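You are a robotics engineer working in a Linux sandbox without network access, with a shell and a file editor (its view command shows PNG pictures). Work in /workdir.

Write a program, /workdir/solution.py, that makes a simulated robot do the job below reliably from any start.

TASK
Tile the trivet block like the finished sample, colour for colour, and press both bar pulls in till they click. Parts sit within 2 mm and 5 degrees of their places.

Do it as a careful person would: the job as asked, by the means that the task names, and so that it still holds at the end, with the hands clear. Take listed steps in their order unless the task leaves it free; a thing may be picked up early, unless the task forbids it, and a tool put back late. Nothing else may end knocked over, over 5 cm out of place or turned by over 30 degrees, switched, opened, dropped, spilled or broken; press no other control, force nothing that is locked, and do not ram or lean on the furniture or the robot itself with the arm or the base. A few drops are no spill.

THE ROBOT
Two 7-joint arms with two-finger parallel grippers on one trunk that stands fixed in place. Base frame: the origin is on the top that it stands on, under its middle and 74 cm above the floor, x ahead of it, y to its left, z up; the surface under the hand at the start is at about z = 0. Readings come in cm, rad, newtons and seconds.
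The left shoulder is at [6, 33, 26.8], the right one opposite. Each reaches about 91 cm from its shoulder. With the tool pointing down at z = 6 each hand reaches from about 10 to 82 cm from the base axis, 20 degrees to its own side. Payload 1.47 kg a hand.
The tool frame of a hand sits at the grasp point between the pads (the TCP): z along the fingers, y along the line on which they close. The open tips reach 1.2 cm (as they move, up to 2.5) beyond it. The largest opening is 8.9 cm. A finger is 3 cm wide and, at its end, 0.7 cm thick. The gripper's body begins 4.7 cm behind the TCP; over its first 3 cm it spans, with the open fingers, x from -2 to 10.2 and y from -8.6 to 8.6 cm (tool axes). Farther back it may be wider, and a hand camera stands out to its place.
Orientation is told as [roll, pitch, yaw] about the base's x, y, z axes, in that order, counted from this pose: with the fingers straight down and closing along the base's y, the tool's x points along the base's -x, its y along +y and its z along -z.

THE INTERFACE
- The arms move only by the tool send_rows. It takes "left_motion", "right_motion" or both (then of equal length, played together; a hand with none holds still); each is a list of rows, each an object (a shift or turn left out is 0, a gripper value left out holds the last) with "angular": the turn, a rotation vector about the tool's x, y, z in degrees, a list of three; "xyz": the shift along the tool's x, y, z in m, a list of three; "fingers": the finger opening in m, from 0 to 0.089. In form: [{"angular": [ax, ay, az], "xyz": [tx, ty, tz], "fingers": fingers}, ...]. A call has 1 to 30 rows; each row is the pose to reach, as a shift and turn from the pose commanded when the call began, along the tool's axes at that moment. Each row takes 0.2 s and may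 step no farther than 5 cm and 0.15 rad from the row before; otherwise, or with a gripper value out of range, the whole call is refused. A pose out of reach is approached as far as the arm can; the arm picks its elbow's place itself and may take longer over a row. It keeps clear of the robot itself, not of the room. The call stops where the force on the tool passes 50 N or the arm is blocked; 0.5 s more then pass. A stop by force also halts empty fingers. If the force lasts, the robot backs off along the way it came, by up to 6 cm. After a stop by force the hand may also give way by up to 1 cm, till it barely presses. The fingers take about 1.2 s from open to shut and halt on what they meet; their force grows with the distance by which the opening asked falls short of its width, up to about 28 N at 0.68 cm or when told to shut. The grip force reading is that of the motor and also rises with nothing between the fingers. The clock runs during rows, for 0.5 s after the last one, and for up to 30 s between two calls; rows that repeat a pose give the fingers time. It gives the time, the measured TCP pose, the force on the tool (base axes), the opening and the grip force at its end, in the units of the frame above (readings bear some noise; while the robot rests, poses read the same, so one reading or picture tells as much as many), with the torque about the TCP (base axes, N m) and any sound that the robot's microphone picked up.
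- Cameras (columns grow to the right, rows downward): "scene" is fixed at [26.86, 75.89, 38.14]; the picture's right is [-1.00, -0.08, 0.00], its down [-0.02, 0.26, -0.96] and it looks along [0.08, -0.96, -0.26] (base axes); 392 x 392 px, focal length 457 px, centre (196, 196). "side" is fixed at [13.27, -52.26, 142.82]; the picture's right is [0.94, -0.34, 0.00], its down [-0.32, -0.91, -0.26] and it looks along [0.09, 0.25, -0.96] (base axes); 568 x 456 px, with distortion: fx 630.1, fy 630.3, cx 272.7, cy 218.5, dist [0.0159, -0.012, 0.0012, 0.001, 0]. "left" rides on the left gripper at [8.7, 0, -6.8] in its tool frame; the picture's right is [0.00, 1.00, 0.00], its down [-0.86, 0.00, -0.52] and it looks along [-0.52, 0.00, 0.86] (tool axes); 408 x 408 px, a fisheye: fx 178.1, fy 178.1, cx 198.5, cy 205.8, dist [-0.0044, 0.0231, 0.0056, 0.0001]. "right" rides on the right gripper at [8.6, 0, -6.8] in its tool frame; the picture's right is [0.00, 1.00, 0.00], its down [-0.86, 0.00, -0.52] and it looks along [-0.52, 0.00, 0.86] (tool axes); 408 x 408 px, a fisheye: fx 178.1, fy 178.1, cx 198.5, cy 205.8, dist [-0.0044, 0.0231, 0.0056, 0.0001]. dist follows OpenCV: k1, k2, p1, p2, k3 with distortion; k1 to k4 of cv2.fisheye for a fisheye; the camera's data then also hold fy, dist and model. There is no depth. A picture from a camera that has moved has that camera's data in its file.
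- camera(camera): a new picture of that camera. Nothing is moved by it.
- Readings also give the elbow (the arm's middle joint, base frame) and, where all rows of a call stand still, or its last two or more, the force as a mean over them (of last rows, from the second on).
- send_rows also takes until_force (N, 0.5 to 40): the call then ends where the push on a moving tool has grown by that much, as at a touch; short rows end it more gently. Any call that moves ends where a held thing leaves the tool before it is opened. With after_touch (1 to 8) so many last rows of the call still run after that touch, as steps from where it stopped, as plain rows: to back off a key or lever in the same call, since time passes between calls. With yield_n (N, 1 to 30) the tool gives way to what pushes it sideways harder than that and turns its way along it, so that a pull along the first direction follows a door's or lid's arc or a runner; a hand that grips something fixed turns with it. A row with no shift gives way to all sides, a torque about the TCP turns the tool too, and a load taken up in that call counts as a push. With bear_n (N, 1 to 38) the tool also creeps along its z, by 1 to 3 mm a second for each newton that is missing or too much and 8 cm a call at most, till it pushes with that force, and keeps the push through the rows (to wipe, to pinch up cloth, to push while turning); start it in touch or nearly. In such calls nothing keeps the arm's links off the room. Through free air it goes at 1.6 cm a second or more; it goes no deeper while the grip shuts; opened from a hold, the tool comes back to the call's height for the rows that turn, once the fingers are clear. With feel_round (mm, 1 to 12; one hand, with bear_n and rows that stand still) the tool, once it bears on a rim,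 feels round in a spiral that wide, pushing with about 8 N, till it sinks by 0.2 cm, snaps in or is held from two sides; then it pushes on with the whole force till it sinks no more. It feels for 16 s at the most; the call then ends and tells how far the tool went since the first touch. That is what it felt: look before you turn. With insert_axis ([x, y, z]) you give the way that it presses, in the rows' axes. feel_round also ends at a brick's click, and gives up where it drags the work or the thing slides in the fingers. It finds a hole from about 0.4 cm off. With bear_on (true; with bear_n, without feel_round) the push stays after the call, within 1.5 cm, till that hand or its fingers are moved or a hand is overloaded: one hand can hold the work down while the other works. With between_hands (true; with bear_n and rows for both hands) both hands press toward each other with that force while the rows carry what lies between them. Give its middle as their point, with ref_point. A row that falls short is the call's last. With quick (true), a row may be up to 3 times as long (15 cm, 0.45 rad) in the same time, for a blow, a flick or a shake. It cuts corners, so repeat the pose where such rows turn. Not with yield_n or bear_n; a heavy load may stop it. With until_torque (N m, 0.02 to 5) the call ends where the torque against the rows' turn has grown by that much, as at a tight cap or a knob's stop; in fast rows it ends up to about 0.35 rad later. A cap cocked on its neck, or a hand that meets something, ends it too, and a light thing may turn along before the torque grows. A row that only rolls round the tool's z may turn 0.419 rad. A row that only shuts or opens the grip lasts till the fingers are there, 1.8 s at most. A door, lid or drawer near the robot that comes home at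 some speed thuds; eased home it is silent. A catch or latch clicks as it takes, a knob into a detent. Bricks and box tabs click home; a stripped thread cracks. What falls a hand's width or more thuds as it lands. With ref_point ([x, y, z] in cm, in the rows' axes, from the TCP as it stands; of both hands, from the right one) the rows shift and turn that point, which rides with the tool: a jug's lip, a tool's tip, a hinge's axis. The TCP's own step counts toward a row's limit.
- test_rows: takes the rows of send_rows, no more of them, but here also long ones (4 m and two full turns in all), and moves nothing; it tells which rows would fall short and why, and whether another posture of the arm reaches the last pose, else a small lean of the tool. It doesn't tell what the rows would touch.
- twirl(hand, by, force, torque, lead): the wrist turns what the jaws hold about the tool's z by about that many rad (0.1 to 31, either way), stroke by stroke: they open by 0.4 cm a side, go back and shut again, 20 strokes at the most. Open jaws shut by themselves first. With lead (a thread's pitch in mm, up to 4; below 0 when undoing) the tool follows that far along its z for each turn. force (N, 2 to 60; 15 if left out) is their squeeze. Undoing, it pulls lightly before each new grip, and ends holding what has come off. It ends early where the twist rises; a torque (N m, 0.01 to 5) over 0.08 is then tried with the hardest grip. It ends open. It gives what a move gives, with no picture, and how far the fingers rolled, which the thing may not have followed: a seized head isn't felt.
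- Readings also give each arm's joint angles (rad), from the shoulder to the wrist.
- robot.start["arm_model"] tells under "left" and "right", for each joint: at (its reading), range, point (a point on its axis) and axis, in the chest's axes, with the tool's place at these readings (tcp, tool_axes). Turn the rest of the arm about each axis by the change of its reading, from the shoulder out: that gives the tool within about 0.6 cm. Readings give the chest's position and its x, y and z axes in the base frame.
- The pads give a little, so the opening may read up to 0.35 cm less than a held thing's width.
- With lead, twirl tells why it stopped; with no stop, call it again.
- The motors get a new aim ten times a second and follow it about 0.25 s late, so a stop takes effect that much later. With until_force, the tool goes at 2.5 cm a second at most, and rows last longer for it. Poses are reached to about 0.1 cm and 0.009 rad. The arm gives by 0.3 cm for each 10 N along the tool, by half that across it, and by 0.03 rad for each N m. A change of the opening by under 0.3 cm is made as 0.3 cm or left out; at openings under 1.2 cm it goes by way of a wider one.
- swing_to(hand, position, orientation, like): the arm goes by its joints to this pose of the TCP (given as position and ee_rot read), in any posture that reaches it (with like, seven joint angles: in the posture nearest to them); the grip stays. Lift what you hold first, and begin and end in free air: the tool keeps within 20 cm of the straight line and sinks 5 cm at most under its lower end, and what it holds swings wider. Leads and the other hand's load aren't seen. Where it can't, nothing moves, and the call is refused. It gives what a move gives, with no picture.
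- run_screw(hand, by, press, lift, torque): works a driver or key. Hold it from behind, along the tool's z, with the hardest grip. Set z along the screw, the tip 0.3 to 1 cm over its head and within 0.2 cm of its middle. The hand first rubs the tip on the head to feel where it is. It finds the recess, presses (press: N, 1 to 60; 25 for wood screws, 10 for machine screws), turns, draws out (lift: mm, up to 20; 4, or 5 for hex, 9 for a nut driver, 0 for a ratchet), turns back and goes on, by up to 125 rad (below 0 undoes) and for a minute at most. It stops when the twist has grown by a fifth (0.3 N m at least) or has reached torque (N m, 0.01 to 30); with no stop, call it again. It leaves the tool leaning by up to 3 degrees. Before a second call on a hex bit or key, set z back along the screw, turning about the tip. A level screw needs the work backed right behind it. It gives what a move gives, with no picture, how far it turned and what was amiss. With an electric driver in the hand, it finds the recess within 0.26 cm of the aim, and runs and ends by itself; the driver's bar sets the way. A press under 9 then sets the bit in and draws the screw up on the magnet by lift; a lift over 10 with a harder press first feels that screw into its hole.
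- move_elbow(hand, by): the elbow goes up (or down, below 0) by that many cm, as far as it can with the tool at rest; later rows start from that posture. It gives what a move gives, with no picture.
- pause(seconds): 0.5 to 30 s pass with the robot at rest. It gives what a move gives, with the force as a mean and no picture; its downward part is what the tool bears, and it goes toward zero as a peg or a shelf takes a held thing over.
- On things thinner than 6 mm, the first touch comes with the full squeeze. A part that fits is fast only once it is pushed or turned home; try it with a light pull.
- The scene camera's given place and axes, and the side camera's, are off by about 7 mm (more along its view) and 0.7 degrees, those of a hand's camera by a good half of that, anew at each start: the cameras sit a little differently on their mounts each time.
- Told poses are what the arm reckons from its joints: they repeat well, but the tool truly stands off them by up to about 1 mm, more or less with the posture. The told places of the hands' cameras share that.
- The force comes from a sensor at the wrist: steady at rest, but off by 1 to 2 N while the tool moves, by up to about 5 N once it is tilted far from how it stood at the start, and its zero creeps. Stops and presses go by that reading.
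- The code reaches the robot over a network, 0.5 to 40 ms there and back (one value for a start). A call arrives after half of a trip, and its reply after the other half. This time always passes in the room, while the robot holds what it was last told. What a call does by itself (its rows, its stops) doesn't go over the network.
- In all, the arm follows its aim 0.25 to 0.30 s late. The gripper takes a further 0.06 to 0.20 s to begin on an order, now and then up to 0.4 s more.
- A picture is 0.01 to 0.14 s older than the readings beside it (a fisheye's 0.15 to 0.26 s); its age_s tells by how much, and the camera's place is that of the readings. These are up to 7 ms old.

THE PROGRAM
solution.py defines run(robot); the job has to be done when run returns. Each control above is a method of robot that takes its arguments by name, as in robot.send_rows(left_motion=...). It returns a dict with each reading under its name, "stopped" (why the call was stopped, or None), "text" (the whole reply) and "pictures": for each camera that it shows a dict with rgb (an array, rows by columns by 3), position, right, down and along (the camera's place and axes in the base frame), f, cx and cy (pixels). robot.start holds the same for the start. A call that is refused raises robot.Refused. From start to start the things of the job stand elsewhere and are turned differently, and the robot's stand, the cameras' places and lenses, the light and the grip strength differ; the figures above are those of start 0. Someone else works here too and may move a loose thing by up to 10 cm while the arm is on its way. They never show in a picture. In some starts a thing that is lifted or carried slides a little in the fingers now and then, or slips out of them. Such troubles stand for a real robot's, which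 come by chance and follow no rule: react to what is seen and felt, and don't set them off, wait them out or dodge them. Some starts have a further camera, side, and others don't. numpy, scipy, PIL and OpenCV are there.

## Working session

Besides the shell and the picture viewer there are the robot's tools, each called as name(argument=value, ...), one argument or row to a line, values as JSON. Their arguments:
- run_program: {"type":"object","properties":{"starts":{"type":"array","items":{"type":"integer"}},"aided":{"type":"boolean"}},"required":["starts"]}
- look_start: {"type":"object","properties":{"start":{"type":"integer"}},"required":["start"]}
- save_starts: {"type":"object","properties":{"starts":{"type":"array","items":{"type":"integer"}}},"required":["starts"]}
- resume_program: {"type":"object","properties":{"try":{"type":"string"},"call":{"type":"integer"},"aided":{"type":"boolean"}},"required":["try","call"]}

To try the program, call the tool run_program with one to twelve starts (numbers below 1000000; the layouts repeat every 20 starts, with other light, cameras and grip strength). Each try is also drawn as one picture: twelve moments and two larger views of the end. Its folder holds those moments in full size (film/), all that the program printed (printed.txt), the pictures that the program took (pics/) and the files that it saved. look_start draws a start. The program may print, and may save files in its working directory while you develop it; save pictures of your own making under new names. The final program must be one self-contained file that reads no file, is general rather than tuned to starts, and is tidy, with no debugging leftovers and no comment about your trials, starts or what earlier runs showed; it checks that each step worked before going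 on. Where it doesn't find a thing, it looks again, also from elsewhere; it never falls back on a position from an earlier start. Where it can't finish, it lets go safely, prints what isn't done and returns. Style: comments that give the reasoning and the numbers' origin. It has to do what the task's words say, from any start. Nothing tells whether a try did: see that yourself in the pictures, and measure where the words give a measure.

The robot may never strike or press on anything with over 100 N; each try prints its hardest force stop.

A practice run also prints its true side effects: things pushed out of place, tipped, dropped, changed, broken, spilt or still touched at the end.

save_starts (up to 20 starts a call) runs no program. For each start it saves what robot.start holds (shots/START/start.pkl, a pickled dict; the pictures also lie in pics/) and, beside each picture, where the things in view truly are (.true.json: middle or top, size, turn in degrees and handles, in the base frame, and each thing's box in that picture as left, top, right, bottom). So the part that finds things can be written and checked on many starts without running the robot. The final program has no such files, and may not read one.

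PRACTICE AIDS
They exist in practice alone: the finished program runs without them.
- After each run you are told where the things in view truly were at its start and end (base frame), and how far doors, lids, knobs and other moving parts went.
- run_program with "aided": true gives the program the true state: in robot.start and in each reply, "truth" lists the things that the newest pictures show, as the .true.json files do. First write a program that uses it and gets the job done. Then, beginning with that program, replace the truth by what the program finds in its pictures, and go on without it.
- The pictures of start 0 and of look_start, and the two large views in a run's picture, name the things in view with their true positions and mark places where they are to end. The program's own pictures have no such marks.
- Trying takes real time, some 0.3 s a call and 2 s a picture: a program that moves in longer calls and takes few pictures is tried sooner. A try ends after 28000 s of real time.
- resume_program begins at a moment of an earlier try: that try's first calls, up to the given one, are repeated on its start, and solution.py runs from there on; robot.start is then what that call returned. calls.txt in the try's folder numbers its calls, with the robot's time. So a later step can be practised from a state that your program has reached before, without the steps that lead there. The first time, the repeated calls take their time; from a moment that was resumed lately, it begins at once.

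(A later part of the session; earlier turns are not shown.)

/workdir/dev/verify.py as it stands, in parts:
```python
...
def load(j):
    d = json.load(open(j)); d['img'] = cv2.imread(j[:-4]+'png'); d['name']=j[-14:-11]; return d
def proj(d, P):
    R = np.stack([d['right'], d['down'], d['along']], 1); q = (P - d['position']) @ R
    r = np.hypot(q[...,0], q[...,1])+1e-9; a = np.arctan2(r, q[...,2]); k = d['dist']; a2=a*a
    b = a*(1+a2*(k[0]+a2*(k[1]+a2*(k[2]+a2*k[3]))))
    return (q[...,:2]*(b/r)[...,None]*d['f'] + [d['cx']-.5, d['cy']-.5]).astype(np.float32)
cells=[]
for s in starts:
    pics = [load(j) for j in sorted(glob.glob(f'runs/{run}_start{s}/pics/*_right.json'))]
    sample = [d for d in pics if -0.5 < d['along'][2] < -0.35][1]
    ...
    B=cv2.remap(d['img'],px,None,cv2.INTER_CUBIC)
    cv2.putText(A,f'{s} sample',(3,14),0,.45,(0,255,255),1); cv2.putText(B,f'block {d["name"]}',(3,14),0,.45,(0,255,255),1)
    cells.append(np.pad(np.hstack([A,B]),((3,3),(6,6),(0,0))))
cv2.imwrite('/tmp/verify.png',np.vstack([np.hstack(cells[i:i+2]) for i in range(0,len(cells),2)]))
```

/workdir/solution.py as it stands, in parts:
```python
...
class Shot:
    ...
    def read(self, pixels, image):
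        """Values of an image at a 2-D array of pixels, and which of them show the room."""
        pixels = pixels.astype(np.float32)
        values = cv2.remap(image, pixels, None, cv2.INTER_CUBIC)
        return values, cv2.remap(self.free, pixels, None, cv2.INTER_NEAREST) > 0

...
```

run_program(
  starts=[212,213,214,215,216,217,218,219,4322,5547,6773,8018],
  aided=false,
)

```text
start 212: the program ran to its end; ended at 579 s after 366 calls; force stops 0; side effects: none; picture: runs/034_start212/film.png
truly, at the start (base frame, cm): trivet block middle [27.1, -20.8, 2.6], turned -90.0 degrees; long tile middle [24.3, -44.8, 1.4], turned -89.0 degrees; square tile middle [24.4, -54.2, 1.4], turned -90.0 degrees; long tile middle [24.0, 3.2, 1.4], turned -92.0 degrees; square tile middle [23.9, 12.6, 1.4], turned -90.0 degrees; medium tile middle [29.8, -43.4, 1.4], turned -92.0 degrees; short tile middle [29.9, -52.8, 1.4], turned -91.0 degrees; medium tile middle [29.5, 2.0, 1.4], turned -88.0 degrees; short tile middle [29.4, 11.4, 1.4], turned -90.0 degrees; medium tile middle [35.3, -43.4, 1.4], turned -88.0 degrees; short tile middle [35.4, -52.8, 1.4], turned -92.0 degrees; medium tile middle [35.0, 2.0, 1.4], turned -89.0 degrees; short tile middle [34.9, 11.4, 1.4], turned -91.0 degrees; medium tile middle [40.8, -43.4, 1.4], turned -88.0 degrees; short tile middle [40.9, -52.8, 1.4], turned -91.0 degrees; medium tile middle [40.5, 2.0, 1.4], turned -92.0 degrees
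truly, at the end (base frame, cm): trivet block middle [27.2, -20.8, 2.6], turned -90.0 degrees; long tile middle [24.5, -20.8, 4.4], turned -90.0 degrees; square tile middle [27.1, -11.6, 4.4], turned -90.0 degrees; long tile middle [29.7, -15.5, 4.4], turned -89.0 degrees; square tile middle [29.7, -22.1, 4.4], turned -90.0 degrees; medium tile middle [22.0, -14.3, 4.4], turned -90.0 degrees; short tile middle [27.3, -28.6, 4.4], turned -90.0 degrees; medium tile middle [27.2, -16.9, 4.4], turned -89.0 degrees; short tile middle [24.7, -28.6, 4.4], turned -90.0 degrees; medium tile middle [29.8, -27.2, 4.4], turned -89.0 degrees; short tile middle [22.0, -20.8, 4.4], turned -89.0 degrees; medium tile middle [32.4, -19.4, 4.4], turned -90.0 degrees; short tile middle [32.3, -12.9, 4.4], turned -89.0 degrees; medium tile middle [32.4, -27.2, 4.4], turned -89.0 degrees; short tile middle [27.2, -23.3, 4.4], turned -90.0 degrees; medium tile middle [22.0, -27.3, 4.4], turned -90.0 degrees
All tiles are laid and both pulls have clicked home.

start 213: the program ran to its end; ended at 633 s after 392 calls; force stops 0; side effects: none; picture: runs/034_start213/film.png
truly, at the start (base frame, cm): trivet block middle [27.5, -22.0, 2.6], turned -90.0 degrees; long tile middle [24.5, -46.0, 1.4], turned -89.0 degrees; square tile middle [24.5, -55.4, 1.4], turned -90.0 degrees; long tile middle [24.5, 2.0, 1.4], turned -92.0 degrees; square tile middle [24.5, 11.4, 1.4], turned -90.0 degrees; medium tile middle [30.0, -44.7, 1.4], turned -92.0 degrees; short tile middle [30.0, -54.1, 1.4], turned -91.0 degrees; medium tile middle [30.0, 0.7, 1.4], turned -88.0 degrees; short tile middle [30.0, 10.1, 1.4], turned -90.0 degrees; medium tile middle [35.5,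 -44.7, 1.4], turned -88.0 degrees; short tile middle [35.5, -54.1, 1.4], turned -92.0 degrees; medium tile middle [35.5, 0.7, 1.4], turned -89.0 degrees; short tile middle [35.5, 10.1, 1.4], turned -91.0 degrees; medium tile middle [41.0, -44.7, 1.4], turned -88.0 degrees; short tile middle [41.0, -54.1, 1.4], turned -91.0 degrees; medium tile middle [41.0, 0.7, 1.4], turned -92.0 degrees
truly, at the end (base frame, cm): trivet block middle [27.5, -22.0, 2.6], turned -90.0 degrees; long tile middle [24.9, -22.0, 4.4], turned -90.0 degrees; square tile middle [27.5, -12.9, 4.4], turned -90.0 degrees; long tile middle [30.1, -16.8, 4.4], turned -90.0 degrees; square tile middle [30.2, -23.3, 4.4], turned -90.0 degrees; medium tile middle [22.3, -15.5, 4.4], turned -90.0 degrees; short tile middle [27.5, -29.8, 4.4], turned -90.0 degrees; medium tile middle [27.5, -18.1, 4.4], turned -90.0 degrees; short tile middle [22.3, -22.0, 4.4], turned -90.0 degrees; medium tile middle [30.1, -28.5, 4.4], turned -91.0 degrees; short tile middle [24.9, -29.8, 4.4], turned -90.0 degrees; medium tile middle [32.8, -20.7, 4.4], turned -90.0 degrees; short tile middle [27.5, -24.6, 4.4], turned -90.0 degrees; medium tile middle [32.8, -28.5, 4.4], turned -90.0 degrees; short tile middle [32.7, -14.2, 4.4], turned -90.0 degrees; medium tile middle [22.4, -28.5, 4.4], turned -90.0 degrees
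the tile of row 3, units 5 to 6: the fingers did not shut on it
the tile of row 1, units 4 to 5: it slipped out of the fingers
a pull: it slipped out of the fingers
a pull: it slipped out of the fingers
All tiles are laid and both pulls have clicked home.

start 214: the program ran to its end; ended at 576 s after 365 calls; force stops 0; side effects: none; picture: runs/034_start214/film.png
truly, at the start (base frame, cm): trivet block middle [27.5, -22.0, 2.6], turned -90.0 degrees; long tile middle [24.5, -46.0, 1.4], turned -89.0 degrees; square tile middle [24.5, -55.4, 1.4], turned -90.0 degrees; long tile middle [24.5, 2.0, 1.4], turned -92.0 degrees; square tile middle [24.5, 11.4, 1.4], turned -90.0 degrees; medium tile middle [30.0, -44.7, 1.4], turned -92.0 degrees; short tile middle [30.0, -54.1, 1.4], turned -91.0 degrees; medium tile middle [30.0, 0.7, 1.4], turned -88.0 degrees; short tile middle [30.0, 10.1, 1.4], turned -90.0 degrees; medium tile middle [35.5, -44.7, 1.4], turned -88.0 degrees; short tile middle [35.5, -54.1, 1.4], turned -92.0 degrees; medium tile middle [35.5, 0.7, 1.4], turned -89.0 degrees; short tile middle [35.5, 10.1, 1.4], turned -91.0 degrees; medium tile middle [41.0, -44.7, 1.4], turned -88.0 degrees; short tile middle [41.0, -54.1, 1.4], turned -91.0 degrees; medium tile middle [41.0, 0.7, 1.4], turned -92.0 degrees
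truly, at the end (base frame, cm): trivet block middle [27.5, -22.0, 2.6], turned -90.0 degrees; long tile middle [24.9, -22.0, 4.4], turned -90.0 degrees; square tile middle [27.5, -12.9, 4.4], turned -90.0 degrees; long tile middle [30.1, -16.8, 4.4], turned -91.0 degrees; square tile middle [30.1, -23.3, 4.4], turned -89.0 degrees; medium tile middle [22.3, -15.5, 4.4], turned -90.0 degrees; short tile middle [27.5, -29.8, 4.4], turned -90.0 degrees; medium tile middle [27.6, -18.1, 4.4], turned -90.0 degrees; short tile middle [24.9, -29.8, 4.4], turned -90.0 degrees; medium tile middle [30.1, -28.5, 4.4], turned -90.0 degrees; short tile middle [22.3, -21.9, 4.4], turned -90.0 degrees; medium tile middle [32.8, -20.6, 4.4], turned -90.0 degrees; short tile middle [32.7, -14.2, 4.4], turned -89.0 degrees; medium tile middle [32.8, -28.5, 4.4], turned -90.0 degrees; short tile middle [27.5, -24.6, 4.4], turned -90.0 degrees; medium tile middle [22.3, -28.5, 4.4], turned -90.0 degrees
All tiles are laid and both pulls have clicked home.

start 215: the program ran to its end; ended at 578 s after 369 calls; force stops 0; side effects: none; picture: runs/034_start215/film.png
truly, at the start (base frame, cm): trivet block middle [27.7, -20.6, 2.6], turned -91.0 degrees; long tile middle [24.4, -44.5, 1.4], turned -90.0 degrees; square tile middle [24.3, -53.9, 1.4], turned -91.0 degrees; long tile middle [25.0, 3.5, 1.4], turned -93.0 degrees; square tile middle [25.2, 12.9, 1.4], turned -91.0 degrees; medium tile middle [29.9, -43.3, 1.4], turned -93.0 degrees; short tile middle [29.8, -52.7, 1.4], turned -92.0 degrees; medium tile middle [30.5, 2.1, 1.4], turned -89.0 degrees; short tile middle [30.6, 11.5, 1.4], turned -91.0 degrees; medium tile middle [35.4,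 -43.4, 1.4], turned -89.0 degrees; short tile middle [35.3, -52.8, 1.4], turned -93.0 degrees; medium tile middle [36.0, 2.0, 1.4], turned -90.0 degrees; short tile middle [36.1, 11.4, 1.4], turned -92.0 degrees; medium tile middle [40.9, -43.4, 1.4], turned -89.0 degrees; short tile middle [40.8, -52.8, 1.4], turned -92.0 degrees; medium tile middle [41.5, 2.0, 1.4], turned -93.0 degrees
truly, at the end (base frame, cm): trivet block middle [27.7, -20.6, 2.6], turned -91.0 degrees; long tile middle [25.1, -20.5, 4.4], turned -91.0 degrees; square tile middle [27.8, -11.4, 4.4], turned -91.0 degrees; long tile middle [30.4, -15.4, 4.4], turned -91.0 degrees; square tile middle [30.3, -21.8, 4.4], turned -91.0 degrees; medium tile middle [22.6, -13.9, 4.4], turned -91.0 degrees; short tile middle [25.3, -12.7, 4.4], turned -91.0 degrees; medium tile middle [32.9, -27.1, 4.4], turned -91.0 degrees; short tile middle [25.0, -28.3, 4.4], turned -91.0 degrees; medium tile middle [30.3, -27.1, 4.4], turned -91.0 degrees; short tile middle [22.5, -20.5, 4.4], turned -91.0 degrees; medium tile middle [32.9, -19.3, 4.4], turned -91.0 degrees; short tile middle [27.7, -23.1, 4.4], turned -91.0 degrees; medium tile middle [27.8, -16.6, 4.4], turned -90.0 degrees; short tile middle [33.0, -12.8, 4.4], turned -91.0 degrees; medium tile middle [22.5, -27.0, 4.4], turned -91.0 degrees
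All tiles are laid and both pulls have clicked home.

start 216: the program ran to its end; ended at 600 s after 371 calls; force stops 0; side effects: none; picture: runs/034_start216/film.png
truly, at the start (base frame, cm): trivet block middle [26.8, -20.7, 2.6], turned -90.0 degrees; long tile middle [23.7, -44.7, 1.4], turned -89.0 degrees; square tile middle [23.7, -54.1, 1.4], turned -90.0 degrees; long tile middle [23.9, 3.3, 1.4], turned -92.0 degrees; square tile middle [23.9, 12.7, 1.4], turned -90.0 degrees; medium tile middle [29.2, -43.4, 1.4], turned -92.0 degrees; short tile middle [29.2, -52.8, 1.4], turned -91.0 degrees; medium tile middle [29.4, 2.0, 1.4], turned -88.0 degrees; short tile middle [29.4, 11.4, 1.4], turned -90.0 degrees; medium tile middle [34.7, -43.5, 1.4], turned -88.0 degrees; short tile middle [34.7, -52.9, 1.4], turned -92.0 degrees; medium tile middle [34.9, 1.9, 1.4], turned -89.0 degrees; short tile middle [34.9, 11.3, 1.4], turned -91.0 degrees; medium tile middle [40.2, -43.5, 1.4], turned -88.0 degrees; short tile middle [40.2, -52.9, 1.4], turned -91.0 degrees; medium tile middle [40.4, 1.9, 1.4], turned -92.0 degrees
truly, at the end (base frame, cm): trivet block middle [26.8, -20.7, 2.6], turned -90.0 degrees; long tile middle [24.2, -20.7, 4.4], turned -90.0 degrees; square tile middle [26.8, -11.6, 4.4], turned -90.0 degrees; long tile middle [29.4, -15.5, 4.4], turned -90.0 degrees; square tile middle [29.4, -22.0, 4.4], turned -89.0 degrees; medium tile middle [29.4, -27.2, 4.4], turned -91.0 degrees; short tile middle [26.8, -28.5, 4.4], turned -90.0 degrees; medium tile middle [26.8, -16.8, 4.4], turned -90.0 degrees; short tile middle [24.2, -28.5, 4.4], turned -90.0 degrees; medium tile middle [21.6, -14.2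, 4.4], turned -90.0 degrees; short tile middle [21.6, -20.7, 4.4], turned -91.0 degrees; medium tile middle [32.0, -19.4, 4.4], turned -90.0 degrees; short tile middle [32.1, -12.9, 4.4], turned -90.0 degrees; medium tile middle [21.6, -27.2, 4.4], turned -90.0 degrees; short tile middle [26.8, -23.3, 4.4], turned -90.0 degrees; medium tile middle [32.0, -27.2, 4.4], turned -90.0 degrees
All tiles are laid and both pulls have clicked home.

start 217: the program ran to its end; ended at 592 s after 375 calls; force stops 0; side effects: none; picture: runs/034_start217/film.png
truly, at the start (base frame, cm): trivet block middle [27.5, -22.0, 2.6], turned -90.0 degrees; long tile middle [24.5, -46.0, 1.4], turned -89.0 degrees; square tile middle [24.5, -55.4, 1.4], turned -90.0 degrees; long tile middle [24.5, 2.0, 1.4], turned -92.0 degrees; square tile middle [24.5, 11.4, 1.4], turned -90.0 degrees; medium tile middle [30.0, -44.7, 1.4], turned -92.0 degrees; short tile middle [30.0, -54.1, 1.4], turned -91.0 degrees; medium tile middle [30.0, 0.7, 1.4], turned -88.0 degrees; short tile middle [30.0, 10.1, 1.4], turned -90.0 degrees; medium tile middle [35.5, -44.7, 1.4], turned -88.0 degrees; short tile middle [35.5, -54.1, 1.4], turned -92.0 degrees; medium tile middle [35.5, 0.7, 1.4], turned -89.0 degrees; short tile middle [35.5, 10.1, 1.4], turned -91.0 degrees; medium tile middle [41.0, -44.7, 1.4], turned -88.0 degrees; short tile middle [41.0, -54.1, 1.4], turned -91.0 degrees; medium tile middle [41.0, 0.7, 1.4], turned -92.0 degrees
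truly, at the end (base frame, cm): trivet block middle [27.5, -22.0, 2.6], turned -90.0 degrees; long tile middle [24.9, -22.0, 4.4], turned -90.0 degrees; square tile middle [27.5, -12.9, 4.4], turned -90.0 degrees; long tile middle [30.1, -16.8, 4.4], turned -90.0 degrees; square tile middle [30.1, -23.3, 4.4], turned -90.0 degrees; medium tile middle [22.3, -15.5, 4.4], turned -90.0 degrees; short tile middle [27.5, -29.8, 4.4], turned -90.0 degrees; medium tile middle [27.5, -18.1, 4.4], turned -90.0 degrees; short tile middle [22.3, -21.9, 4.4], turned -90.0 degrees; medium tile middle [30.1, -28.5, 4.4], turned -90.0 degrees; short tile middle [25.0, -29.8, 4.4], turned -90.0 degrees; medium tile middle [32.7, -20.7, 4.4], turned -90.0 degrees; short tile middle [32.7, -14.2, 4.4], turned -91.0 degrees; medium tile middle [22.3, -28.5, 4.4], turned -90.0 degrees; short tile middle [27.5, -24.6, 4.4], turned -90.0 degrees; medium tile middle [32.8, -28.5, 4.4], turned -90.0 degrees
the tile of row 1, units 6 to 8: the fingers did not get down beside it
All tiles are laid and both pulls have clicked home.

start 218: the program ran to its end; ended at 586 s after 373 calls; force stops 0; side effects: none; picture: runs/034_start218/film.png
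truly, at the start (base frame, cm): trivet block middle [27.5, -22.0, 2.6], turned -90.0 degrees; long tile middle [24.5, -46.0, 1.4], turned -89.0 degrees; square tile middle [24.5, -55.4, 1.4], turned -90.0 degrees; long tile middle [24.5, 2.0, 1.4], turned -92.0 degrees; square tile middle [24.5, 11.4, 1.4], turned -90.0 degrees; medium tile middle [30.0, -44.7, 1.4], turned -92.0 degrees; short tile middle [30.0, -54.1, 1.4], turned -91.0 degrees; medium tile middle [30.0, 0.7, 1.4], turned -88.0 degrees; short tile middle [30.0, 10.1, 1.4], turned -90.0 degrees; medium tile middle [35.5, -44.7, 1.4], turned -88.0 degrees; short tile middle [35.5, -54.1, 1.4], turned -92.0 degrees; medium tile middle [35.5, 0.7, 1.4], turned -89.0 degrees; short tile middle [35.5, 10.1, 1.4], turned -91.0 degrees; medium tile middle [41.0, -44.7, 1.4], turned -88.0 degrees; short tile middle [41.0, -54.1, 1.4], turned -91.0 degrees; medium tile middle [41.0, 0.7, 1.4], turned -92.0 degrees
truly, at the end (base frame, cm): trivet block middle [27.5, -22.0, 2.6], turned -90.0 degrees; long tile middle [24.9, -22.0, 4.4], turned -90.0 degrees; square tile middle [27.6, -12.9, 4.4], turned -90.0 degrees; long tile middle [30.1, -16.8, 4.4], turned -90.0 degrees; square tile middle [30.1, -23.3, 4.4], turned -89.0 degrees; medium tile middle [22.3, -15.5, 4.4], turned -90.0 degrees; short tile middle [24.9, -14.2, 4.4], turned -90.0 degrees; medium tile middle [27.5, -18.1, 4.4], turned -90.0 degrees; short tile middle [22.3, -22.0, 4.4], turned -90.0 degrees; medium tile middle [30.2, -28.5, 4.4], turned -90.0 degrees; short tile middle [24.9, -29.8, 4.4], turned -90.0 degrees; medium tile middle [32.8, -20.7, 4.4], turned -90.0 degrees; short tile middle [27.5, -24.6, 4.4], turned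 -90.0 degrees; medium tile middle [22.3, -28.5, 4.4], turned -90.0 degrees; short tile middle [32.7, -14.2, 4.4], turned -90.0 degrees; medium tile middle [32.8, -28.5, 4.4], turned -90.0 degrees
the tile of row 2, units 1 to 2: it slipped out of the fingers
All tiles are laid and both pulls have clicked home.

start 219: the program ran to its end; ended at 585 s after 373 calls; force stops 0; side effects: none; picture: runs/034_start219/film.png
truly, at the start (base frame, cm): trivet block middle [27.5, -22.0, 2.6], turned -90.0 degrees; long tile middle [24.5, -46.0, 1.4], turned -89.0 degrees; square tile middle [24.5, -55.4, 1.4], turned -90.0 degrees; long tile middle [24.5, 2.0, 1.4], turned -92.0 degrees; square tile middle [24.5, 11.4, 1.4], turned -90.0 degrees; medium tile middle [30.0, -44.7, 1.4], turned -92.0 degrees; short tile middle [30.0, -54.1, 1.4], turned -91.0 degrees; medium tile middle [30.0, 0.7, 1.4], turned -88.0 degrees; short tile middle [30.0, 10.1, 1.4], turned -90.0 degrees; medium tile middle [35.5, -44.7, 1.4], turned -88.0 degrees; short tile middle [35.5, -54.1, 1.4], turned -92.0 degrees; medium tile middle [35.5, 0.7, 1.4], turned -89.0 degrees; short tile middle [35.5, 10.1, 1.4], turned -91.0 degrees; medium tile middle [41.0, -44.7, 1.4], turned -88.0 degrees; short tile middle [41.0, -54.1, 1.4], turned -91.0 degrees; medium tile middle [41.0, 0.7, 1.4], turned -92.0 degrees
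truly, at the end (base frame, cm): trivet block middle [27.5, -22.0, 2.6], turned -90.0 degrees; long tile middle [24.9, -22.0, 4.4], turned -90.0 degrees; square tile middle [27.5, -12.9, 4.4], turned -90.0 degrees; long tile middle [30.1, -16.8, 4.4], turned -90.0 degrees; square tile middle [30.1, -23.3, 4.4], turned -90.0 degrees; medium tile middle [30.1, -28.5, 4.4], turned -90.0 degrees; short tile middle [27.5, -29.8, 4.4], turned -90.0 degrees; medium tile middle [27.5, -18.1, 4.4], turned -90.0 degrees; short tile middle [22.3, -22.0, 4.4], turned -90.0 degrees; medium tile middle [22.3, -15.5, 4.4], turned -90.0 degrees; short tile middle [24.9, -29.8, 4.4], turned -90.0 degrees; medium tile middle [32.7, -20.7, 4.4], turned -90.0 degrees; short tile middle [27.5, -24.6, 4.4], turned -90.0 degrees; medium tile middle [22.3, -28.5, 4.4], turned -90.0 degrees; short tile middle [32.7, -14.2, 4.4], turned -90.0 degrees; medium tile middle [32.7, -28.5, 4.4], turned -90.0 degrees
the tile of row 3, units 1 to 1: the fingers did not shut on it
All tiles are laid and both pulls have clicked home.

start 4322: the program ran to its end; ended at 616 s after 383 calls; force stops 0; side effects: none; picture: runs/034_start4322/film.png
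truly, at the start (base frame, cm): trivet block middle [27.0, -20.1, 2.6], turned -90.0 degrees; long tile middle [23.9, -44.1, 1.4], turned -89.0 degrees; square tile middle [23.9, -53.5, 1.4], turned -90.0 degrees; long tile middle [24.1, 3.9, 1.4], turned -92.0 degrees; square tile middle [24.2, 13.3, 1.4], turned -90.0 degrees; medium tile middle [29.4, -42.8, 1.4], turned -92.0 degrees; short tile middle [29.4, -52.2, 1.4], turned -91.0 degrees; medium tile middle [29.6, 2.6, 1.4], turned -88.0 degrees; short tile middle [29.6, 12.0, 1.4], turned -90.0 degrees; medium tile middle [34.9, -42.8, 1.4], turned -88.0 degrees; short tile middle [34.9, -52.2, 1.4], turned -92.0 degrees; medium tile middle [35.1, 2.6, 1.4], turned -89.0 degrees; short tile middle [35.1, 12.0, 1.4], turned -91.0 degrees; medium tile middle [40.4, -42.9, 1.4], turned -88.0 degrees; short tile middle [40.4, -52.3, 1.4], turned -91.0 degrees; medium tile middle [40.6, 2.5, 1.4], turned -92.0 degrees
truly, at the end (base frame, cm): trivet block middle [27.0, -20.1, 2.6], turned -90.0 degrees; long tile middle [24.4, -20.0, 4.4], turned -91.0 degrees; square tile middle [27.0, -11.0, 4.4], turned -90.0 degrees; long tile middle [29.6, -14.9, 4.4], turned -90.0 degrees; square tile middle [29.6, -21.4, 4.4], turned -89.0 degrees; medium tile middle [21.9, -13.5, 4.4], turned -90.0 degrees; short tile middle [27.0, -27.9, 4.4], turned -90.0 degrees; medium tile middle [27.1, -16.2, 4.4], turned -90.0 degrees; short tile middle [21.8, -20.1, 4.4], turned -90.0 degrees; medium tile middle [29.6, -26.6, 4.4], turned -90.0 degrees; short tile middle [24.4, -27.9, 4.4], turned -91.0 degrees; medium tile middle [32.3, -18.8, 4.4], turned -90.0 degrees; short tile middle [32.2, -12.3, 4.4], turned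 -90.0 degrees; medium tile middle [32.2, -26.6, 4.4], turned -90.0 degrees; short tile middle [27.0, -22.7, 4.4], turned -90.0 degrees; medium tile middle [21.8, -26.6, 4.4], turned -90.0 degrees
All tiles are laid and both pulls have clicked home.

start 5547: the program ran to its end; ended at 580 s after 363 calls; force stops 0; side effects: none; picture: runs/034_start5547/film.png
truly, at the start (base frame, cm): trivet block middle [27.5, -22.0, 2.6], turned -90.0 degrees; long tile middle [24.5, -46.0, 1.4], turned -89.0 degrees; square tile middle [24.5, -55.4, 1.4], turned -90.0 degrees; long tile middle [24.5, 2.0, 1.4], turned -92.0 degrees; square tile middle [24.5, 11.4, 1.4], turned -90.0 degrees; medium tile middle [30.0, -44.7, 1.4], turned -92.0 degrees; short tile middle [30.0, -54.1, 1.4], turned -91.0 degrees; medium tile middle [30.0, 0.7, 1.4], turned -88.0 degrees; short tile middle [30.0, 10.1, 1.4], turned -90.0 degrees; medium tile middle [35.5, -44.7, 1.4], turned -88.0 degrees; short tile middle [35.5, -54.1, 1.4], turned -92.0 degrees; medium tile middle [35.5, 0.7, 1.4], turned -89.0 degrees; short tile middle [35.5, 10.1, 1.4], turned -91.0 degrees; medium tile middle [41.0, -44.7, 1.4], turned -88.0 degrees; short tile middle [41.0, -54.1, 1.4], turned -91.0 degrees; medium tile middle [41.0, 0.7, 1.4], turned -92.0 degrees
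truly, at the end (base frame, cm): trivet block middle [27.5, -22.0, 2.6], turned -90.0 degrees; long tile middle [24.9, -22.0, 4.4], turned -90.0 degrees; square tile middle [27.5, -12.9, 4.4], turned -90.0 degrees; long tile middle [30.1, -16.7, 4.4], turned -90.0 degrees; square tile middle [30.1, -23.3, 4.4], turned -91.0 degrees; medium tile middle [22.3, -15.5, 4.4], turned -90.0 degrees; short tile middle [27.6, -29.8, 4.4], turned -90.0 degrees; medium tile middle [27.6, -18.1, 4.4], turned -90.0 degrees; short tile middle [24.9, -29.8, 4.4], turned -91.0 degrees; medium tile middle [30.1, -28.5, 4.4], turned -91.0 degrees; short tile middle [22.3, -22.0, 4.4], turned -90.0 degrees; medium tile middle [32.8, -20.7, 4.4], turned -90.0 degrees; short tile middle [32.7, -14.2, 4.4], turned -90.0 degrees; medium tile middle [22.4, -28.5, 4.4], turned -90.0 degrees; short tile middle [27.6, -24.6, 4.4], turned -90.0 degrees; medium tile middle [32.8, -28.5, 4.4], turned -90.0 degrees
All tiles are laid and both pulls have clicked home.

start 6773: the program ran to its end; ended at 735 s after 448 calls; force stops 0; side effects: none; picture: runs/034_start6773/film.png
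truly, at the start (base frame, cm): trivet block middle [27.5, -22.0, 2.6], turned -90.0 degrees; long tile middle [24.5, -46.0, 1.4], turned -89.0 degrees; square tile middle [24.5, -55.4, 1.4], turned -90.0 degrees; long tile middle [24.5, 2.0, 1.4], turned -92.0 degrees; square tile middle [24.5, 11.4, 1.4], turned -90.0 degrees; medium tile middle [30.0, -44.7, 1.4], turned -92.0 degrees; short tile middle [30.0, -54.1, 1.4], turned -91.0 degrees; medium tile middle [30.0, 0.7, 1.4], turned -88.0 degrees; short tile middle [30.0, 10.1, 1.4], turned -90.0 degrees; medium tile middle [35.5, -44.7, 1.4], turned -88.0 degrees; short tile middle [35.5, -54.1, 1.4], turned -92.0 degrees; medium tile middle [35.5, 0.7, 1.4], turned -89.0 degrees; short tile middle [35.5, 10.1, 1.4], turned -91.0 degrees; medium tile middle [41.0, -44.7, 1.4], turned -88.0 degrees; short tile middle [41.0, -54.1, 1.4], turned -91.0 degrees; medium tile middle [41.0, 0.7, 1.4], turned -92.0 degrees
truly, at the end (base frame, cm): trivet block middle [27.5, -22.0, 2.6], turned -90.0 degrees; long tile middle [24.9, -22.0, 4.4], turned -90.0 degrees; square tile middle [27.6, -12.9, 4.4], turned -89.0 degrees; long tile middle [30.1, -16.8, 4.4], turned -90.0 degrees; square tile middle [30.1, -23.3, 4.4], turned -89.0 degrees; medium tile middle [22.4, -15.5, 4.4], turned -90.0 degrees; short tile middle [27.5, -29.8, 4.4], turned -90.0 degrees; medium tile middle [27.5, -18.1, 4.4], turned -90.0 degrees; short tile middle [22.3, -22.0, 4.4], turned -90.0 degrees; medium tile middle [30.1, -28.5, 4.4], turned -91.0 degrees; short tile middle [24.9, -29.8, 4.4], turned -90.0 degrees; medium tile middle [32.8, -20.7, 4.4], turned -90.0 degrees; short tile middle [32.7, -14.2, 4.4], turned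 -90.0 degrees; medium tile middle [22.3, -28.5, 4.4], turned -90.0 degrees; short tile middle [27.5, -24.5, 4.4], turned -90.0 degrees; medium tile middle [32.8, -28.5, 4.4], turned -90.0 degrees
the tile of row 3, units 1 to 1: the fingers did not shut on it
the tile of row 3, units 7 to 8: it slipped out of the fingers
the tile of row 1, units 1 to 3: it does not lie straight in the fingers
the tile of row 1, units 4 to 5: it slipped out of the fingers
the tile of row 5, units 6 to 8: it slipped out of the fingers
All tiles are laid and both pulls have clicked home.

start 8018: the program ran to its end; ended at 662 s after 410 calls; force stops 0; side effects: none; picture: runs/034_start8018/film.png
truly, at the start (base frame, cm): trivet block middle [27.5, -22.0, 2.6], turned -90.0 degrees; long tile middle [24.5, -46.0, 1.4], turned -89.0 degrees; square tile middle [24.5, -55.4, 1.4], turned -90.0 degrees; long tile middle [24.5, 2.0, 1.4], turned -92.0 degrees; square tile middle [24.5, 11.4, 1.4], turned -90.0 degrees; medium tile middle [30.0, -44.7, 1.4], turned -92.0 degrees; short tile middle [30.0, -54.1, 1.4], turned -91.0 degrees; medium tile middle [30.0, 0.7, 1.4], turned -88.0 degrees; short tile middle [30.0, 10.1, 1.4], turned -90.0 degrees; medium tile middle [35.5, -44.7, 1.4], turned -88.0 degrees; short tile middle [35.5, -54.1, 1.4], turned -92.0 degrees; medium tile middle [35.5, 0.7, 1.4], turned -89.0 degrees; short tile middle [35.5, 10.1, 1.4], turned -91.0 degrees; medium tile middle [41.0, -44.7, 1.4], turned -88.0 degrees; short tile middle [41.0, -54.1, 1.4], turned -91.0 degrees; medium tile middle [41.0, 0.7, 1.4], turned -92.0 degrees
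truly, at the end (base frame, cm): trivet block middle [27.5, -22.0, 2.6], turned -90.0 degrees; long tile middle [25.0, -22.0, 4.4], turned -90.0 degrees; square tile middle [27.5, -12.9, 4.4], turned -90.0 degrees; long tile middle [30.1, -16.8, 4.4], turned -90.0 degrees; square tile middle [30.1, -23.3, 4.4], turned -90.0 degrees; medium tile middle [22.4, -15.5, 4.4], turned -90.0 degrees; short tile middle [27.5, -29.8, 4.4], turned -90.0 degrees; medium tile middle [27.6, -18.1, 4.4], turned -90.0 degrees; short tile middle [22.3, -22.0, 4.4], turned -90.0 degrees; medium tile middle [30.2, -28.5, 4.4], turned -90.0 degrees; short tile middle [24.9, -29.8, 4.4], turned -90.0 degrees; medium tile middle [32.8, -20.7, 4.4], turned -90.0 degrees; short tile middle [27.6, -24.6, 4.4], turned -90.0 degrees; medium tile middle [32.7, -28.5, 4.4], turned -90.0 degrees; short tile middle [32.8, -14.2, 4.4], turned -90.0 degrees; medium tile middle [22.3, -28.5, 4.4], turned -90.0 degrees
the tile of row 3, units 1 to 1: it slipped out of the fingers
the tile of row 3, units 5 to 6: it slipped out of the fingers
All tiles are laid and both pulls have clicked home.
```

```bash
cd /workdir && cat > /tmp/v4.py <<'EOF'
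src=open('dev/verify.py').read()
exec(src.split('cells=[]')[0])
BLK={'212':(27.15,-20.8),'215':(27.7,-20.6),'216':(26.8,-20.7),'4322':(27.0,-20.1)}
cells=[]; ends=[]
for s in starts:
    allp = [load(j) for j in sorted(glob.glob(f'runs/{run}_start{s}/pics/*_right.json'))]
    sample = [d for d in allp if -0.5 < d['along'][2] < -0.35][1]
    a=np.radians(50); u=np.array([0,-1.,0]); v=-np.array([np.cos(a),0,np.sin(a)]); t=np.radians(33)
    mid=np.array(sample['position'])-np.array([-8.6*np.cos(t)-6.8*np.sin(t),0,6.8*np.cos(t)-8.6*np.sin(t)])+[10,0,-14]
    U,V=np.meshgrid(np.linspace(-13,13,300),np.linspace(-7.5,7.5,170))
    A=cv2.remap(sample['img'],proj(sample,mid+U[...,None]*u+V[...,None]*v),None,cv2.INTER_CUBIC)
    bx,by=BLK.get(s,(27.5,-22.0))
    P=np.stack([bx-V,by-U,np.full(U.shape,4.9)],-1)
    # the first of the three check pictures: camera over block (-6, 0), i.e. 6 cm to the left of its middle
    d=[d for d in allp if np.hypot(d['position'][0]-bx,d['position'][1]-by-6)<0.9 and abs(d['position'][2]-21.65)<0.7][-1]
    B=cv2.remap(d['img'],proj(d,P),None,cv2.INTER_CUBIC)
    cv2.putText(A,f'{s} sample',(3,14),0,.45,(0,255,255),1); cv2.putText(B,f'block {d["name"]}',(3,14),0,.45,(0,255,255),1)
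    cells.append(np.pad(np.hstack([A,B]),((3,3),(6,6),(0,0))))
    e=cv2.imread(sorted(glob.glob(f'runs/{run}_start{s}/film/*'))[-1])
    b=cv2.resize(e[130:330,200:480],(350,250),interpolation=cv2.INTER_CUBIC); cv2.putText(b,s,(3,14),0,.5,(0,255,255),1)
    ends.append(np.pad(b,((2,2),(3,3),(0,0))))
cv2.imwrite('/tmp/verify.png',np.vstack([np.hstack(cells[i:i+2]) for i in range(0,len(cells),2)]))
cv2.imwrite('/tmp/ends.png',np.vstack([np.hstack(ends[i:i+4]) for i in range(0,len(ends),4)]))
EOF
python3 /tmp/v4.py 034 212 213 214 215 216 217 218 219 4322 5547 6773 8018
cat runs/03[34]_start*/printed.txt | sed -E 's/^the tile[^:]*:/tile:/' | sort | uniq -c
echo; for d in runs/03[34]_start*; do cmp -s $d/solution.py solution.py || echo differs $d; done; grep -L slipped runs/03[34]_start*/printed.txt | wc -l
sed -n '/^class PullFitter/,$p' src/h_pulls.py
```

```text
     24 All tiles are laid and both pulls have clicked home.
      2 a pull: it slipped out of the fingers
      1 tile: it does not lie straight in the fingers
     16 tile: it slipped out of the fingers
      2 tile: the fingers did not get down beside it
      5 tile: the fingers did not shut on it

15
class PullFitter:
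    """Takes a pull from the rack and presses it home at one end of the block.

    A pull that has fallen is laid flat on the mat, taken up from there and stood on its pins."""

    def __init__(self, bench, end):
        self.bench, self.arm, self.end = bench, bench.arm, end
        bench.racked.remove(end)
        self.stand = bench.racked_bar(end)    # where the pull stands ready
        self.last = self.stand                # where it was last known to be
        self.held = None                      # its pose in the hand
        self.misses = []                      # the fingertips' poses in grips that failed
        self.tried = False                    # whether it has been brought to its holes before
        self.dice = np.random.default_rng(0)
        # Should it fall, these show how everything looked without it.
        self.before = bench.looks([bench.over_block(x, y, 14) for k, x in enumerate(range(-22, 39, 12))
                                   for y in (2, 13)[::(-1) ** k]])

    def fit(self):
        """Each round brings the pull a step nearer."""
        arm, arm.clicks = self.arm, 0
        for attempt in range(24):
            try:
                if not arm.holding and self.is_in_holes():
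                    return self.press()
                if arm.holding and (attempt % 2 == 0 or self.held.tilt > 1):    # it may sit askew in the fingers
                    self.lay_down()
                elif arm.holding or self.pick():
                    self.insert()
                else:
                    self.take_up()
            except Setback as setback:
                print(f"a pull: {setback}")
                if isinstance(setback, Slipped):
                    self.last = arm.pose
        raise GiveUp("a pull could not be fitted")

    # ---- taking it

    def pick(self):
        """Take the standing pull, seen from straight above; False if it is not there."""
        bench, stand = self.bench, self.stand
        self.arm.keep_posture()
        shot = bench.look_from(camera_over(stand.p, bench.height(PULL_CARRY), stand.yaw), BAR_OPENING)
        best, bar = 2.0, None    # both sides and one end, each seen by two thirds; only ends over wood show
        for along, across in product((0, -0.5, 0.5, -1, 1), (0, -0.5, 0.5)):
            seen, support = fit(BarShape(), stand * frame(along, across), [shot], (0.4, 0.4, 0, 0, 0, 3), (5, 2.5, 1.5))
            score = support.get(2, 0) + support.get(3, 0) + max(support.get(0, 0), support.get(1, 0))
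            if score > best + 0.05:
                best, bar = score, seen
        return bar is not None and self.grip(bar, bar * frame(z=-1.0))

    def grip(self, pull, tips):
        """Shut on the pull with the fingertips at a pose; False if that did not work."""
        arm, hand = self.arm, tips * frame(z=TIP)
        self.bench.go(hand * frame(z=3), BAR_OPENING, carry=PULL_CARRY)
        arm.trim(hand * frame(z=3))
        arm.touch(hand, force=4.0, step=0.3)
        x, _, z = arm.pose.local(hand.p)
        self.held = frame(x, 0, z) * hand.inverse() * pull    # the pads centre and square it
        if z > -0.5 and arm.grip(2 * BAR_RADIUS, 2 * COLLAR_RADIUS):
            return True
        arm.fingers(BAR_OPENING)
        self.misses.append(tips)
        return False

    def look_round(self, x, y):
        bench = self.bench
        middle = (bench.block * frame(x, y)).at_height(bench.mat - MAT_HEIGHT)
        ground = middle(grid((-10, 0, 10), (-10, 0, 10), BLOCK[2]))
        nearest = sorted(self.before, key=lambda shot: apart(shot.eye, middle * frame(-3)))[:4]
        changes = [Change(shot, again, ground) for shot in nearest for again in bench.looks([shot.hand])]
        return spot_pull(changes, middle.p, self.dice) if changes else (0.0, None)

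    def take_up(self):
        """Find the fallen pull and bring it a step nearer to standing."""
        bench = self.bench
        found = bench.search(self.last, self.look_round)
        if not found:
            bench.find_rack()
            self.stand = bench.racked_bar(self.end)
            raise Setback("it was not found")
        self.last = pull = found[0]
        lying = min((pull * frame(yaw=turn) * LYING.inverse() for turn in (0, 180)), key=lambda pose: pose.tilt)
        flat = lying.levelled().at_height(bench.mat + BAR_RADIUS) * frame(roll=2.2)    # the collars prop the posts up
        if lying.tilt < 20 and apart(flat, bench.block * frame(*LAY_BY)) < 5 and -260 < flat.angles[0] < -30:
            self.arm.swing_home()    # only from this posture does the wrist turn level
            if self.grip(flat * LYING, flat * frame(z=-GRIP_DEPTH)):
                self.stand_up()
        elif self.grip(pull, self.plan_grip(pull)):
            self.lay_down()

    def plan_grip(self, pull):
        """The fingertips' pose at the bar between the posts, or else at a post, wherever they have room."""
        rods = [pull * frame(x) for x in np.linspace(-2.4, 2.4, 5)]
        rods += [pull * frame(x, 0, -z, pitch=90) for x in (-HOLE[1], HOLE[1]) for z in (2.4, 2.8, 3.2)]

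        def tips(rod):
            return leaned(handy(rod.levelled()) * frame(z=-GRIP_DEPTH))

        def merit(rod):
            # A level rod near the middle holds best, unless a grip there has failed.
            room = min(self.bench.room(finger_points(tips(rod), BAR_OPENING)), 0.3)
            missed = sum(apart(rod, miss) < 1 for miss in self.misses)
            return 3 * room - abs(rod.R[2, 0]) - 0.05 * math.dist(rod.p, pull.p) - missed

        return tips(max(rods, key=merit))

    def lay_down(self):
        """Put the held pull on its side on the mat, turned so that the wrist manages this grip and the next."""
        bench, arm = self.bench, self.arm
        self.last = (bench.block * frame(*LAY_BY)).at_height(bench.mat)

        def way(yaw, turn):
            wanted = frame(yaw=yaw) * LYING * frame(yaw=turn) * self.held.inverse()
            # Leaning farther, the gripper would meet the mat; the pull topples the rest of the way.
            hand = frame(*self.last.p, *np.clip(wanted.angles, [-360, -20, -35], [360, 20, 35])) * frame(*-self.held.p)
            cramped = max(WRIST_ROOM + 3 - apart(hand * frame(z=WRIST - TIP), SHOULDER), 0)
            return wanted.tilt + max(abs(wanted.angles[0] + 150), abs(yaw + 150)) + 10 * cramped, hand

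        _, hand = min((way(*turns) for turns in product(range(-240, -59, 15), (0, 180))), key=lambda found: found[0])
        bench.go(hand.at_height(bench.height(PULL_CARRY + 2)), step=2.5)
        arm.touch(hand, force=4.0, step=0.4)
        self.let_go()

    def stand_up(self):
        """Turn the hand level and set the pull on its pins' flat ends, on bare wood at the block's right end.

        That end is the one that a level hand reaches, and it is the last to get its pull."""
        bench, arm = self.bench, self.arm
        self.last = self.stand = bench.fitted_bar(1) * frame(-2, 0, PINS)
        hand = self.stand * self.held.inverse()
        bench.go(frame(z=1.2) * hand, step=2.5, carry=PULL_CARRY)
        arm.trim(frame(z=1.2) * hand)
        arm.touch(frame(z=-0.5) * hand, step=0.1)
        self.let_go()

    def let_go(self):
        self.arm.fingers(BAR_OPENING)
        self.arm.move(self.arm.pose * frame(z=3))

    # ---- fitting it

    def insert(self):
        """Stand the held pull in its two holes and let go."""
        bench, arm = self.bench, self.arm
        if self.tried:
            bench.block_has_moved()
        self.last = bar = bench.fitted_bar(self.end)
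        hover = frame(z=PINS + 1.2)
        bench.go(hover * bar * self.held.inverse(), step=2.5, carry=PULL_CARRY)
        self.measure_held()
        self.tried = True
        home = bar * self.held.inverse()
        arm.trim(hover * home)
        arm.touch(home, force=4.0)
        # The holes forgive 0.1 cm, no more than the arm's own error; feeling round finds them from 0.4 cm off.
        if not self.push_in(home):
            arm.send([arm.pose] * 8, bear_n=8, feel_round=4)
        if not self.push_in(home):
            raise Setback("its pins did not find the holes")
        self.let_go()

    def push_in(self, home):
        """Push lightly and upright while the pull sinks, so that a pin on a hole's edge slips in.  True if it is in."""
        arm, pins = self.arm, self.held([0, 0, -BAR_HOME])
        down, before = home.p[2] + 0.45, math.inf    # the pins slide in freely, all but the last 0.2 cm
        while down < arm.pose.p[2] < before - 0.15:
            before = arm.pose.p[2]
            arm.follow(Pose(arm.pose(pins), home.R) * Pose(-pins), rest=7, bear_n=8)
        return arm.pose.p[2] <= down

    def measure_held(self):
        """See whether the bar has slid in the fingers."""
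        shot = self.arm.look()
        seen, support = fit(BarShape(), shot.hand * self.held, [shot], (0.3, 0.05, 0, 0, 0, 0), (5, 2.5, 1.5))
        if support.get(1, 0) > 0.5:    # the end under the camera
            slide = shot.hand.local(seen.p)[0] - self.held.p[0]
            self.held = self.held * frame(slide if abs(slide) > 0.35 else slide / 2)

    @property
    def top(self):
        """The fingertips' pose across the middle of the bar when it is home."""
        return handy(self.bench.fitted_bar(self.end) * frame(z=BAR_RADIUS, yaw=90))

    def is_in_holes(self):
        """If the pull was last at its place, feel whether it stands there."""
        bench = self.bench
        if apart(self.last, self.top) > 1.5:
            return False
        bench.go(self.top.at_height(bench.height(PULL_CARRY)), 0.0)
        return abs(bench.feel_height(self.top, PINS + 0.3)) < PINS / 2    # there it stands 0.2 cm proud

    def press(self):
        """With the fingertips on the bar, bear on it harder and harder till it clicks."""
        bench, arm, top = self.bench, self.arm, self.top
        for force in (10, 16, 22, 28, 33, 38):    # push fits take 5 to 35 N
            if not arm.clicks:
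                # Under load the arm bends aside and would cock the pins; it gives 0.015 cm for each newton.
                aim = frame(*(0.015 * arm.force[:2])) * top.at_height(arm.pose.p[2])
                arm.follow(aim, rest=7, bear_n=force)
        if not arm.clicks:
            arm.send([arm.pose * frame(z=-0.2)] * 3)    # 7 N more
        proud = bench.feel_height(top, 1.0)
        arm.move(arm.pose.at_height(bench.height(PULL_CARRY)))
        if not (arm.clicks and abs(proud) < 0.25):
            raise Setback("it did not click home")
        bench.pulls_home.add(self.end)
```

View /tmp/verify.png

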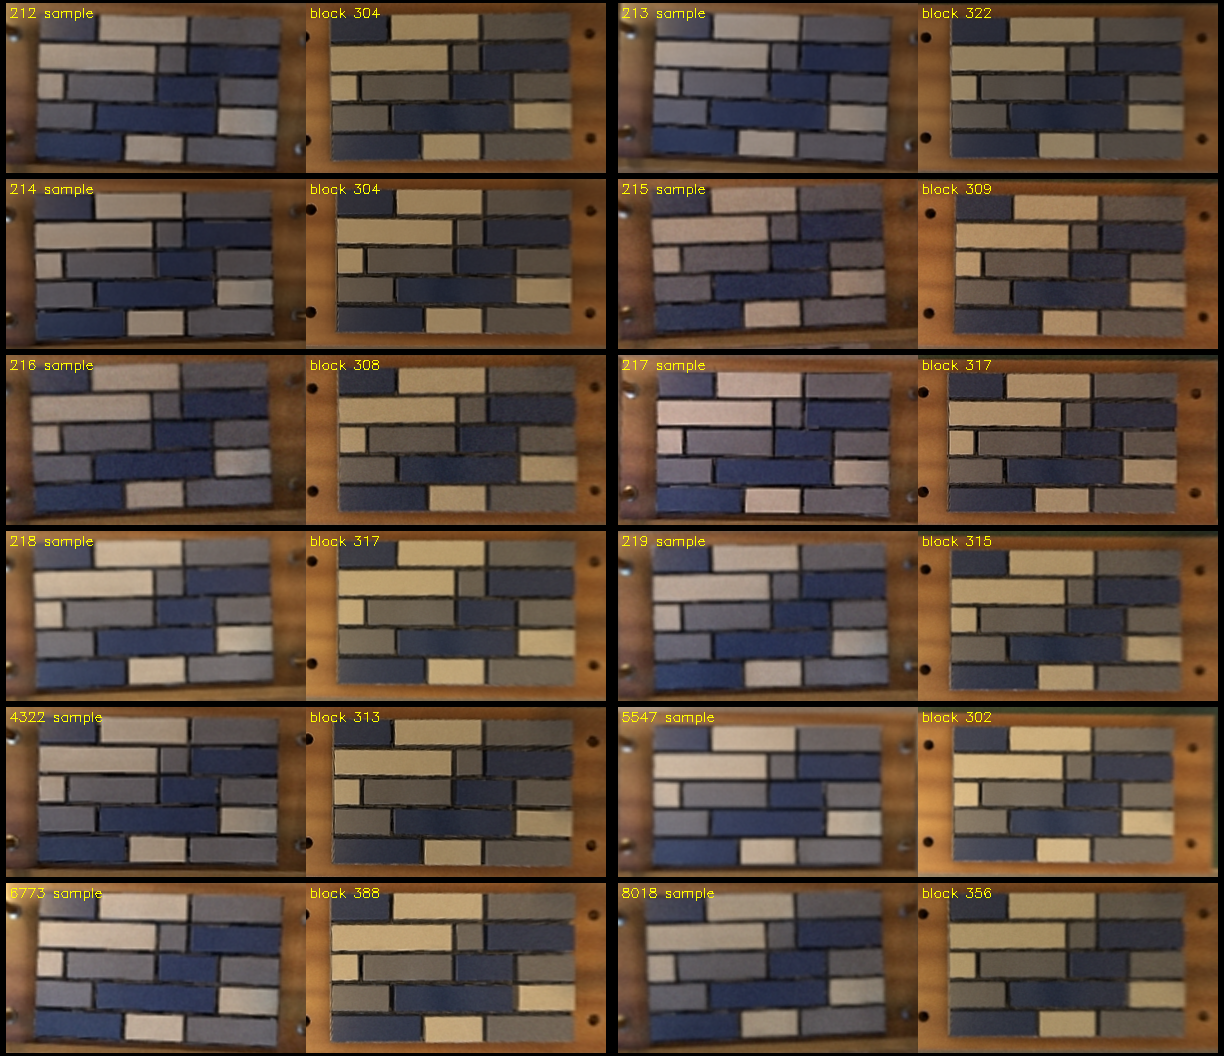

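View /tmp/ends.png

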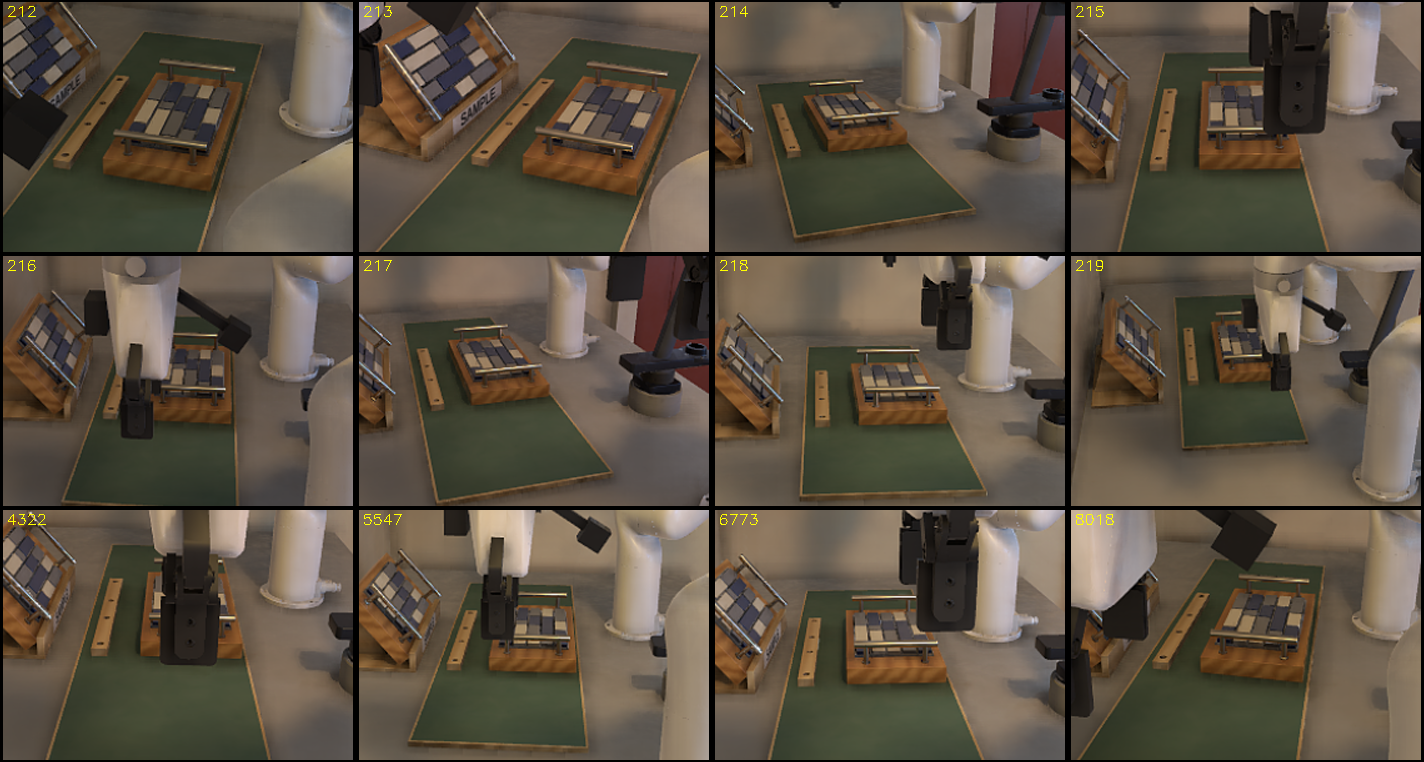

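```bash
cd /workdir && grep -nE "open\(|truth|pickle|imwrite|imread|np\.load|np\.save|start ?[0-9]|trial|debug" solution.py; cmp solution.py runs/034_start8018/solution.py && echo "same file as in the last tries"; wc -l solution.py
```

```text
same file as in the last tries
1653 solution.py
```

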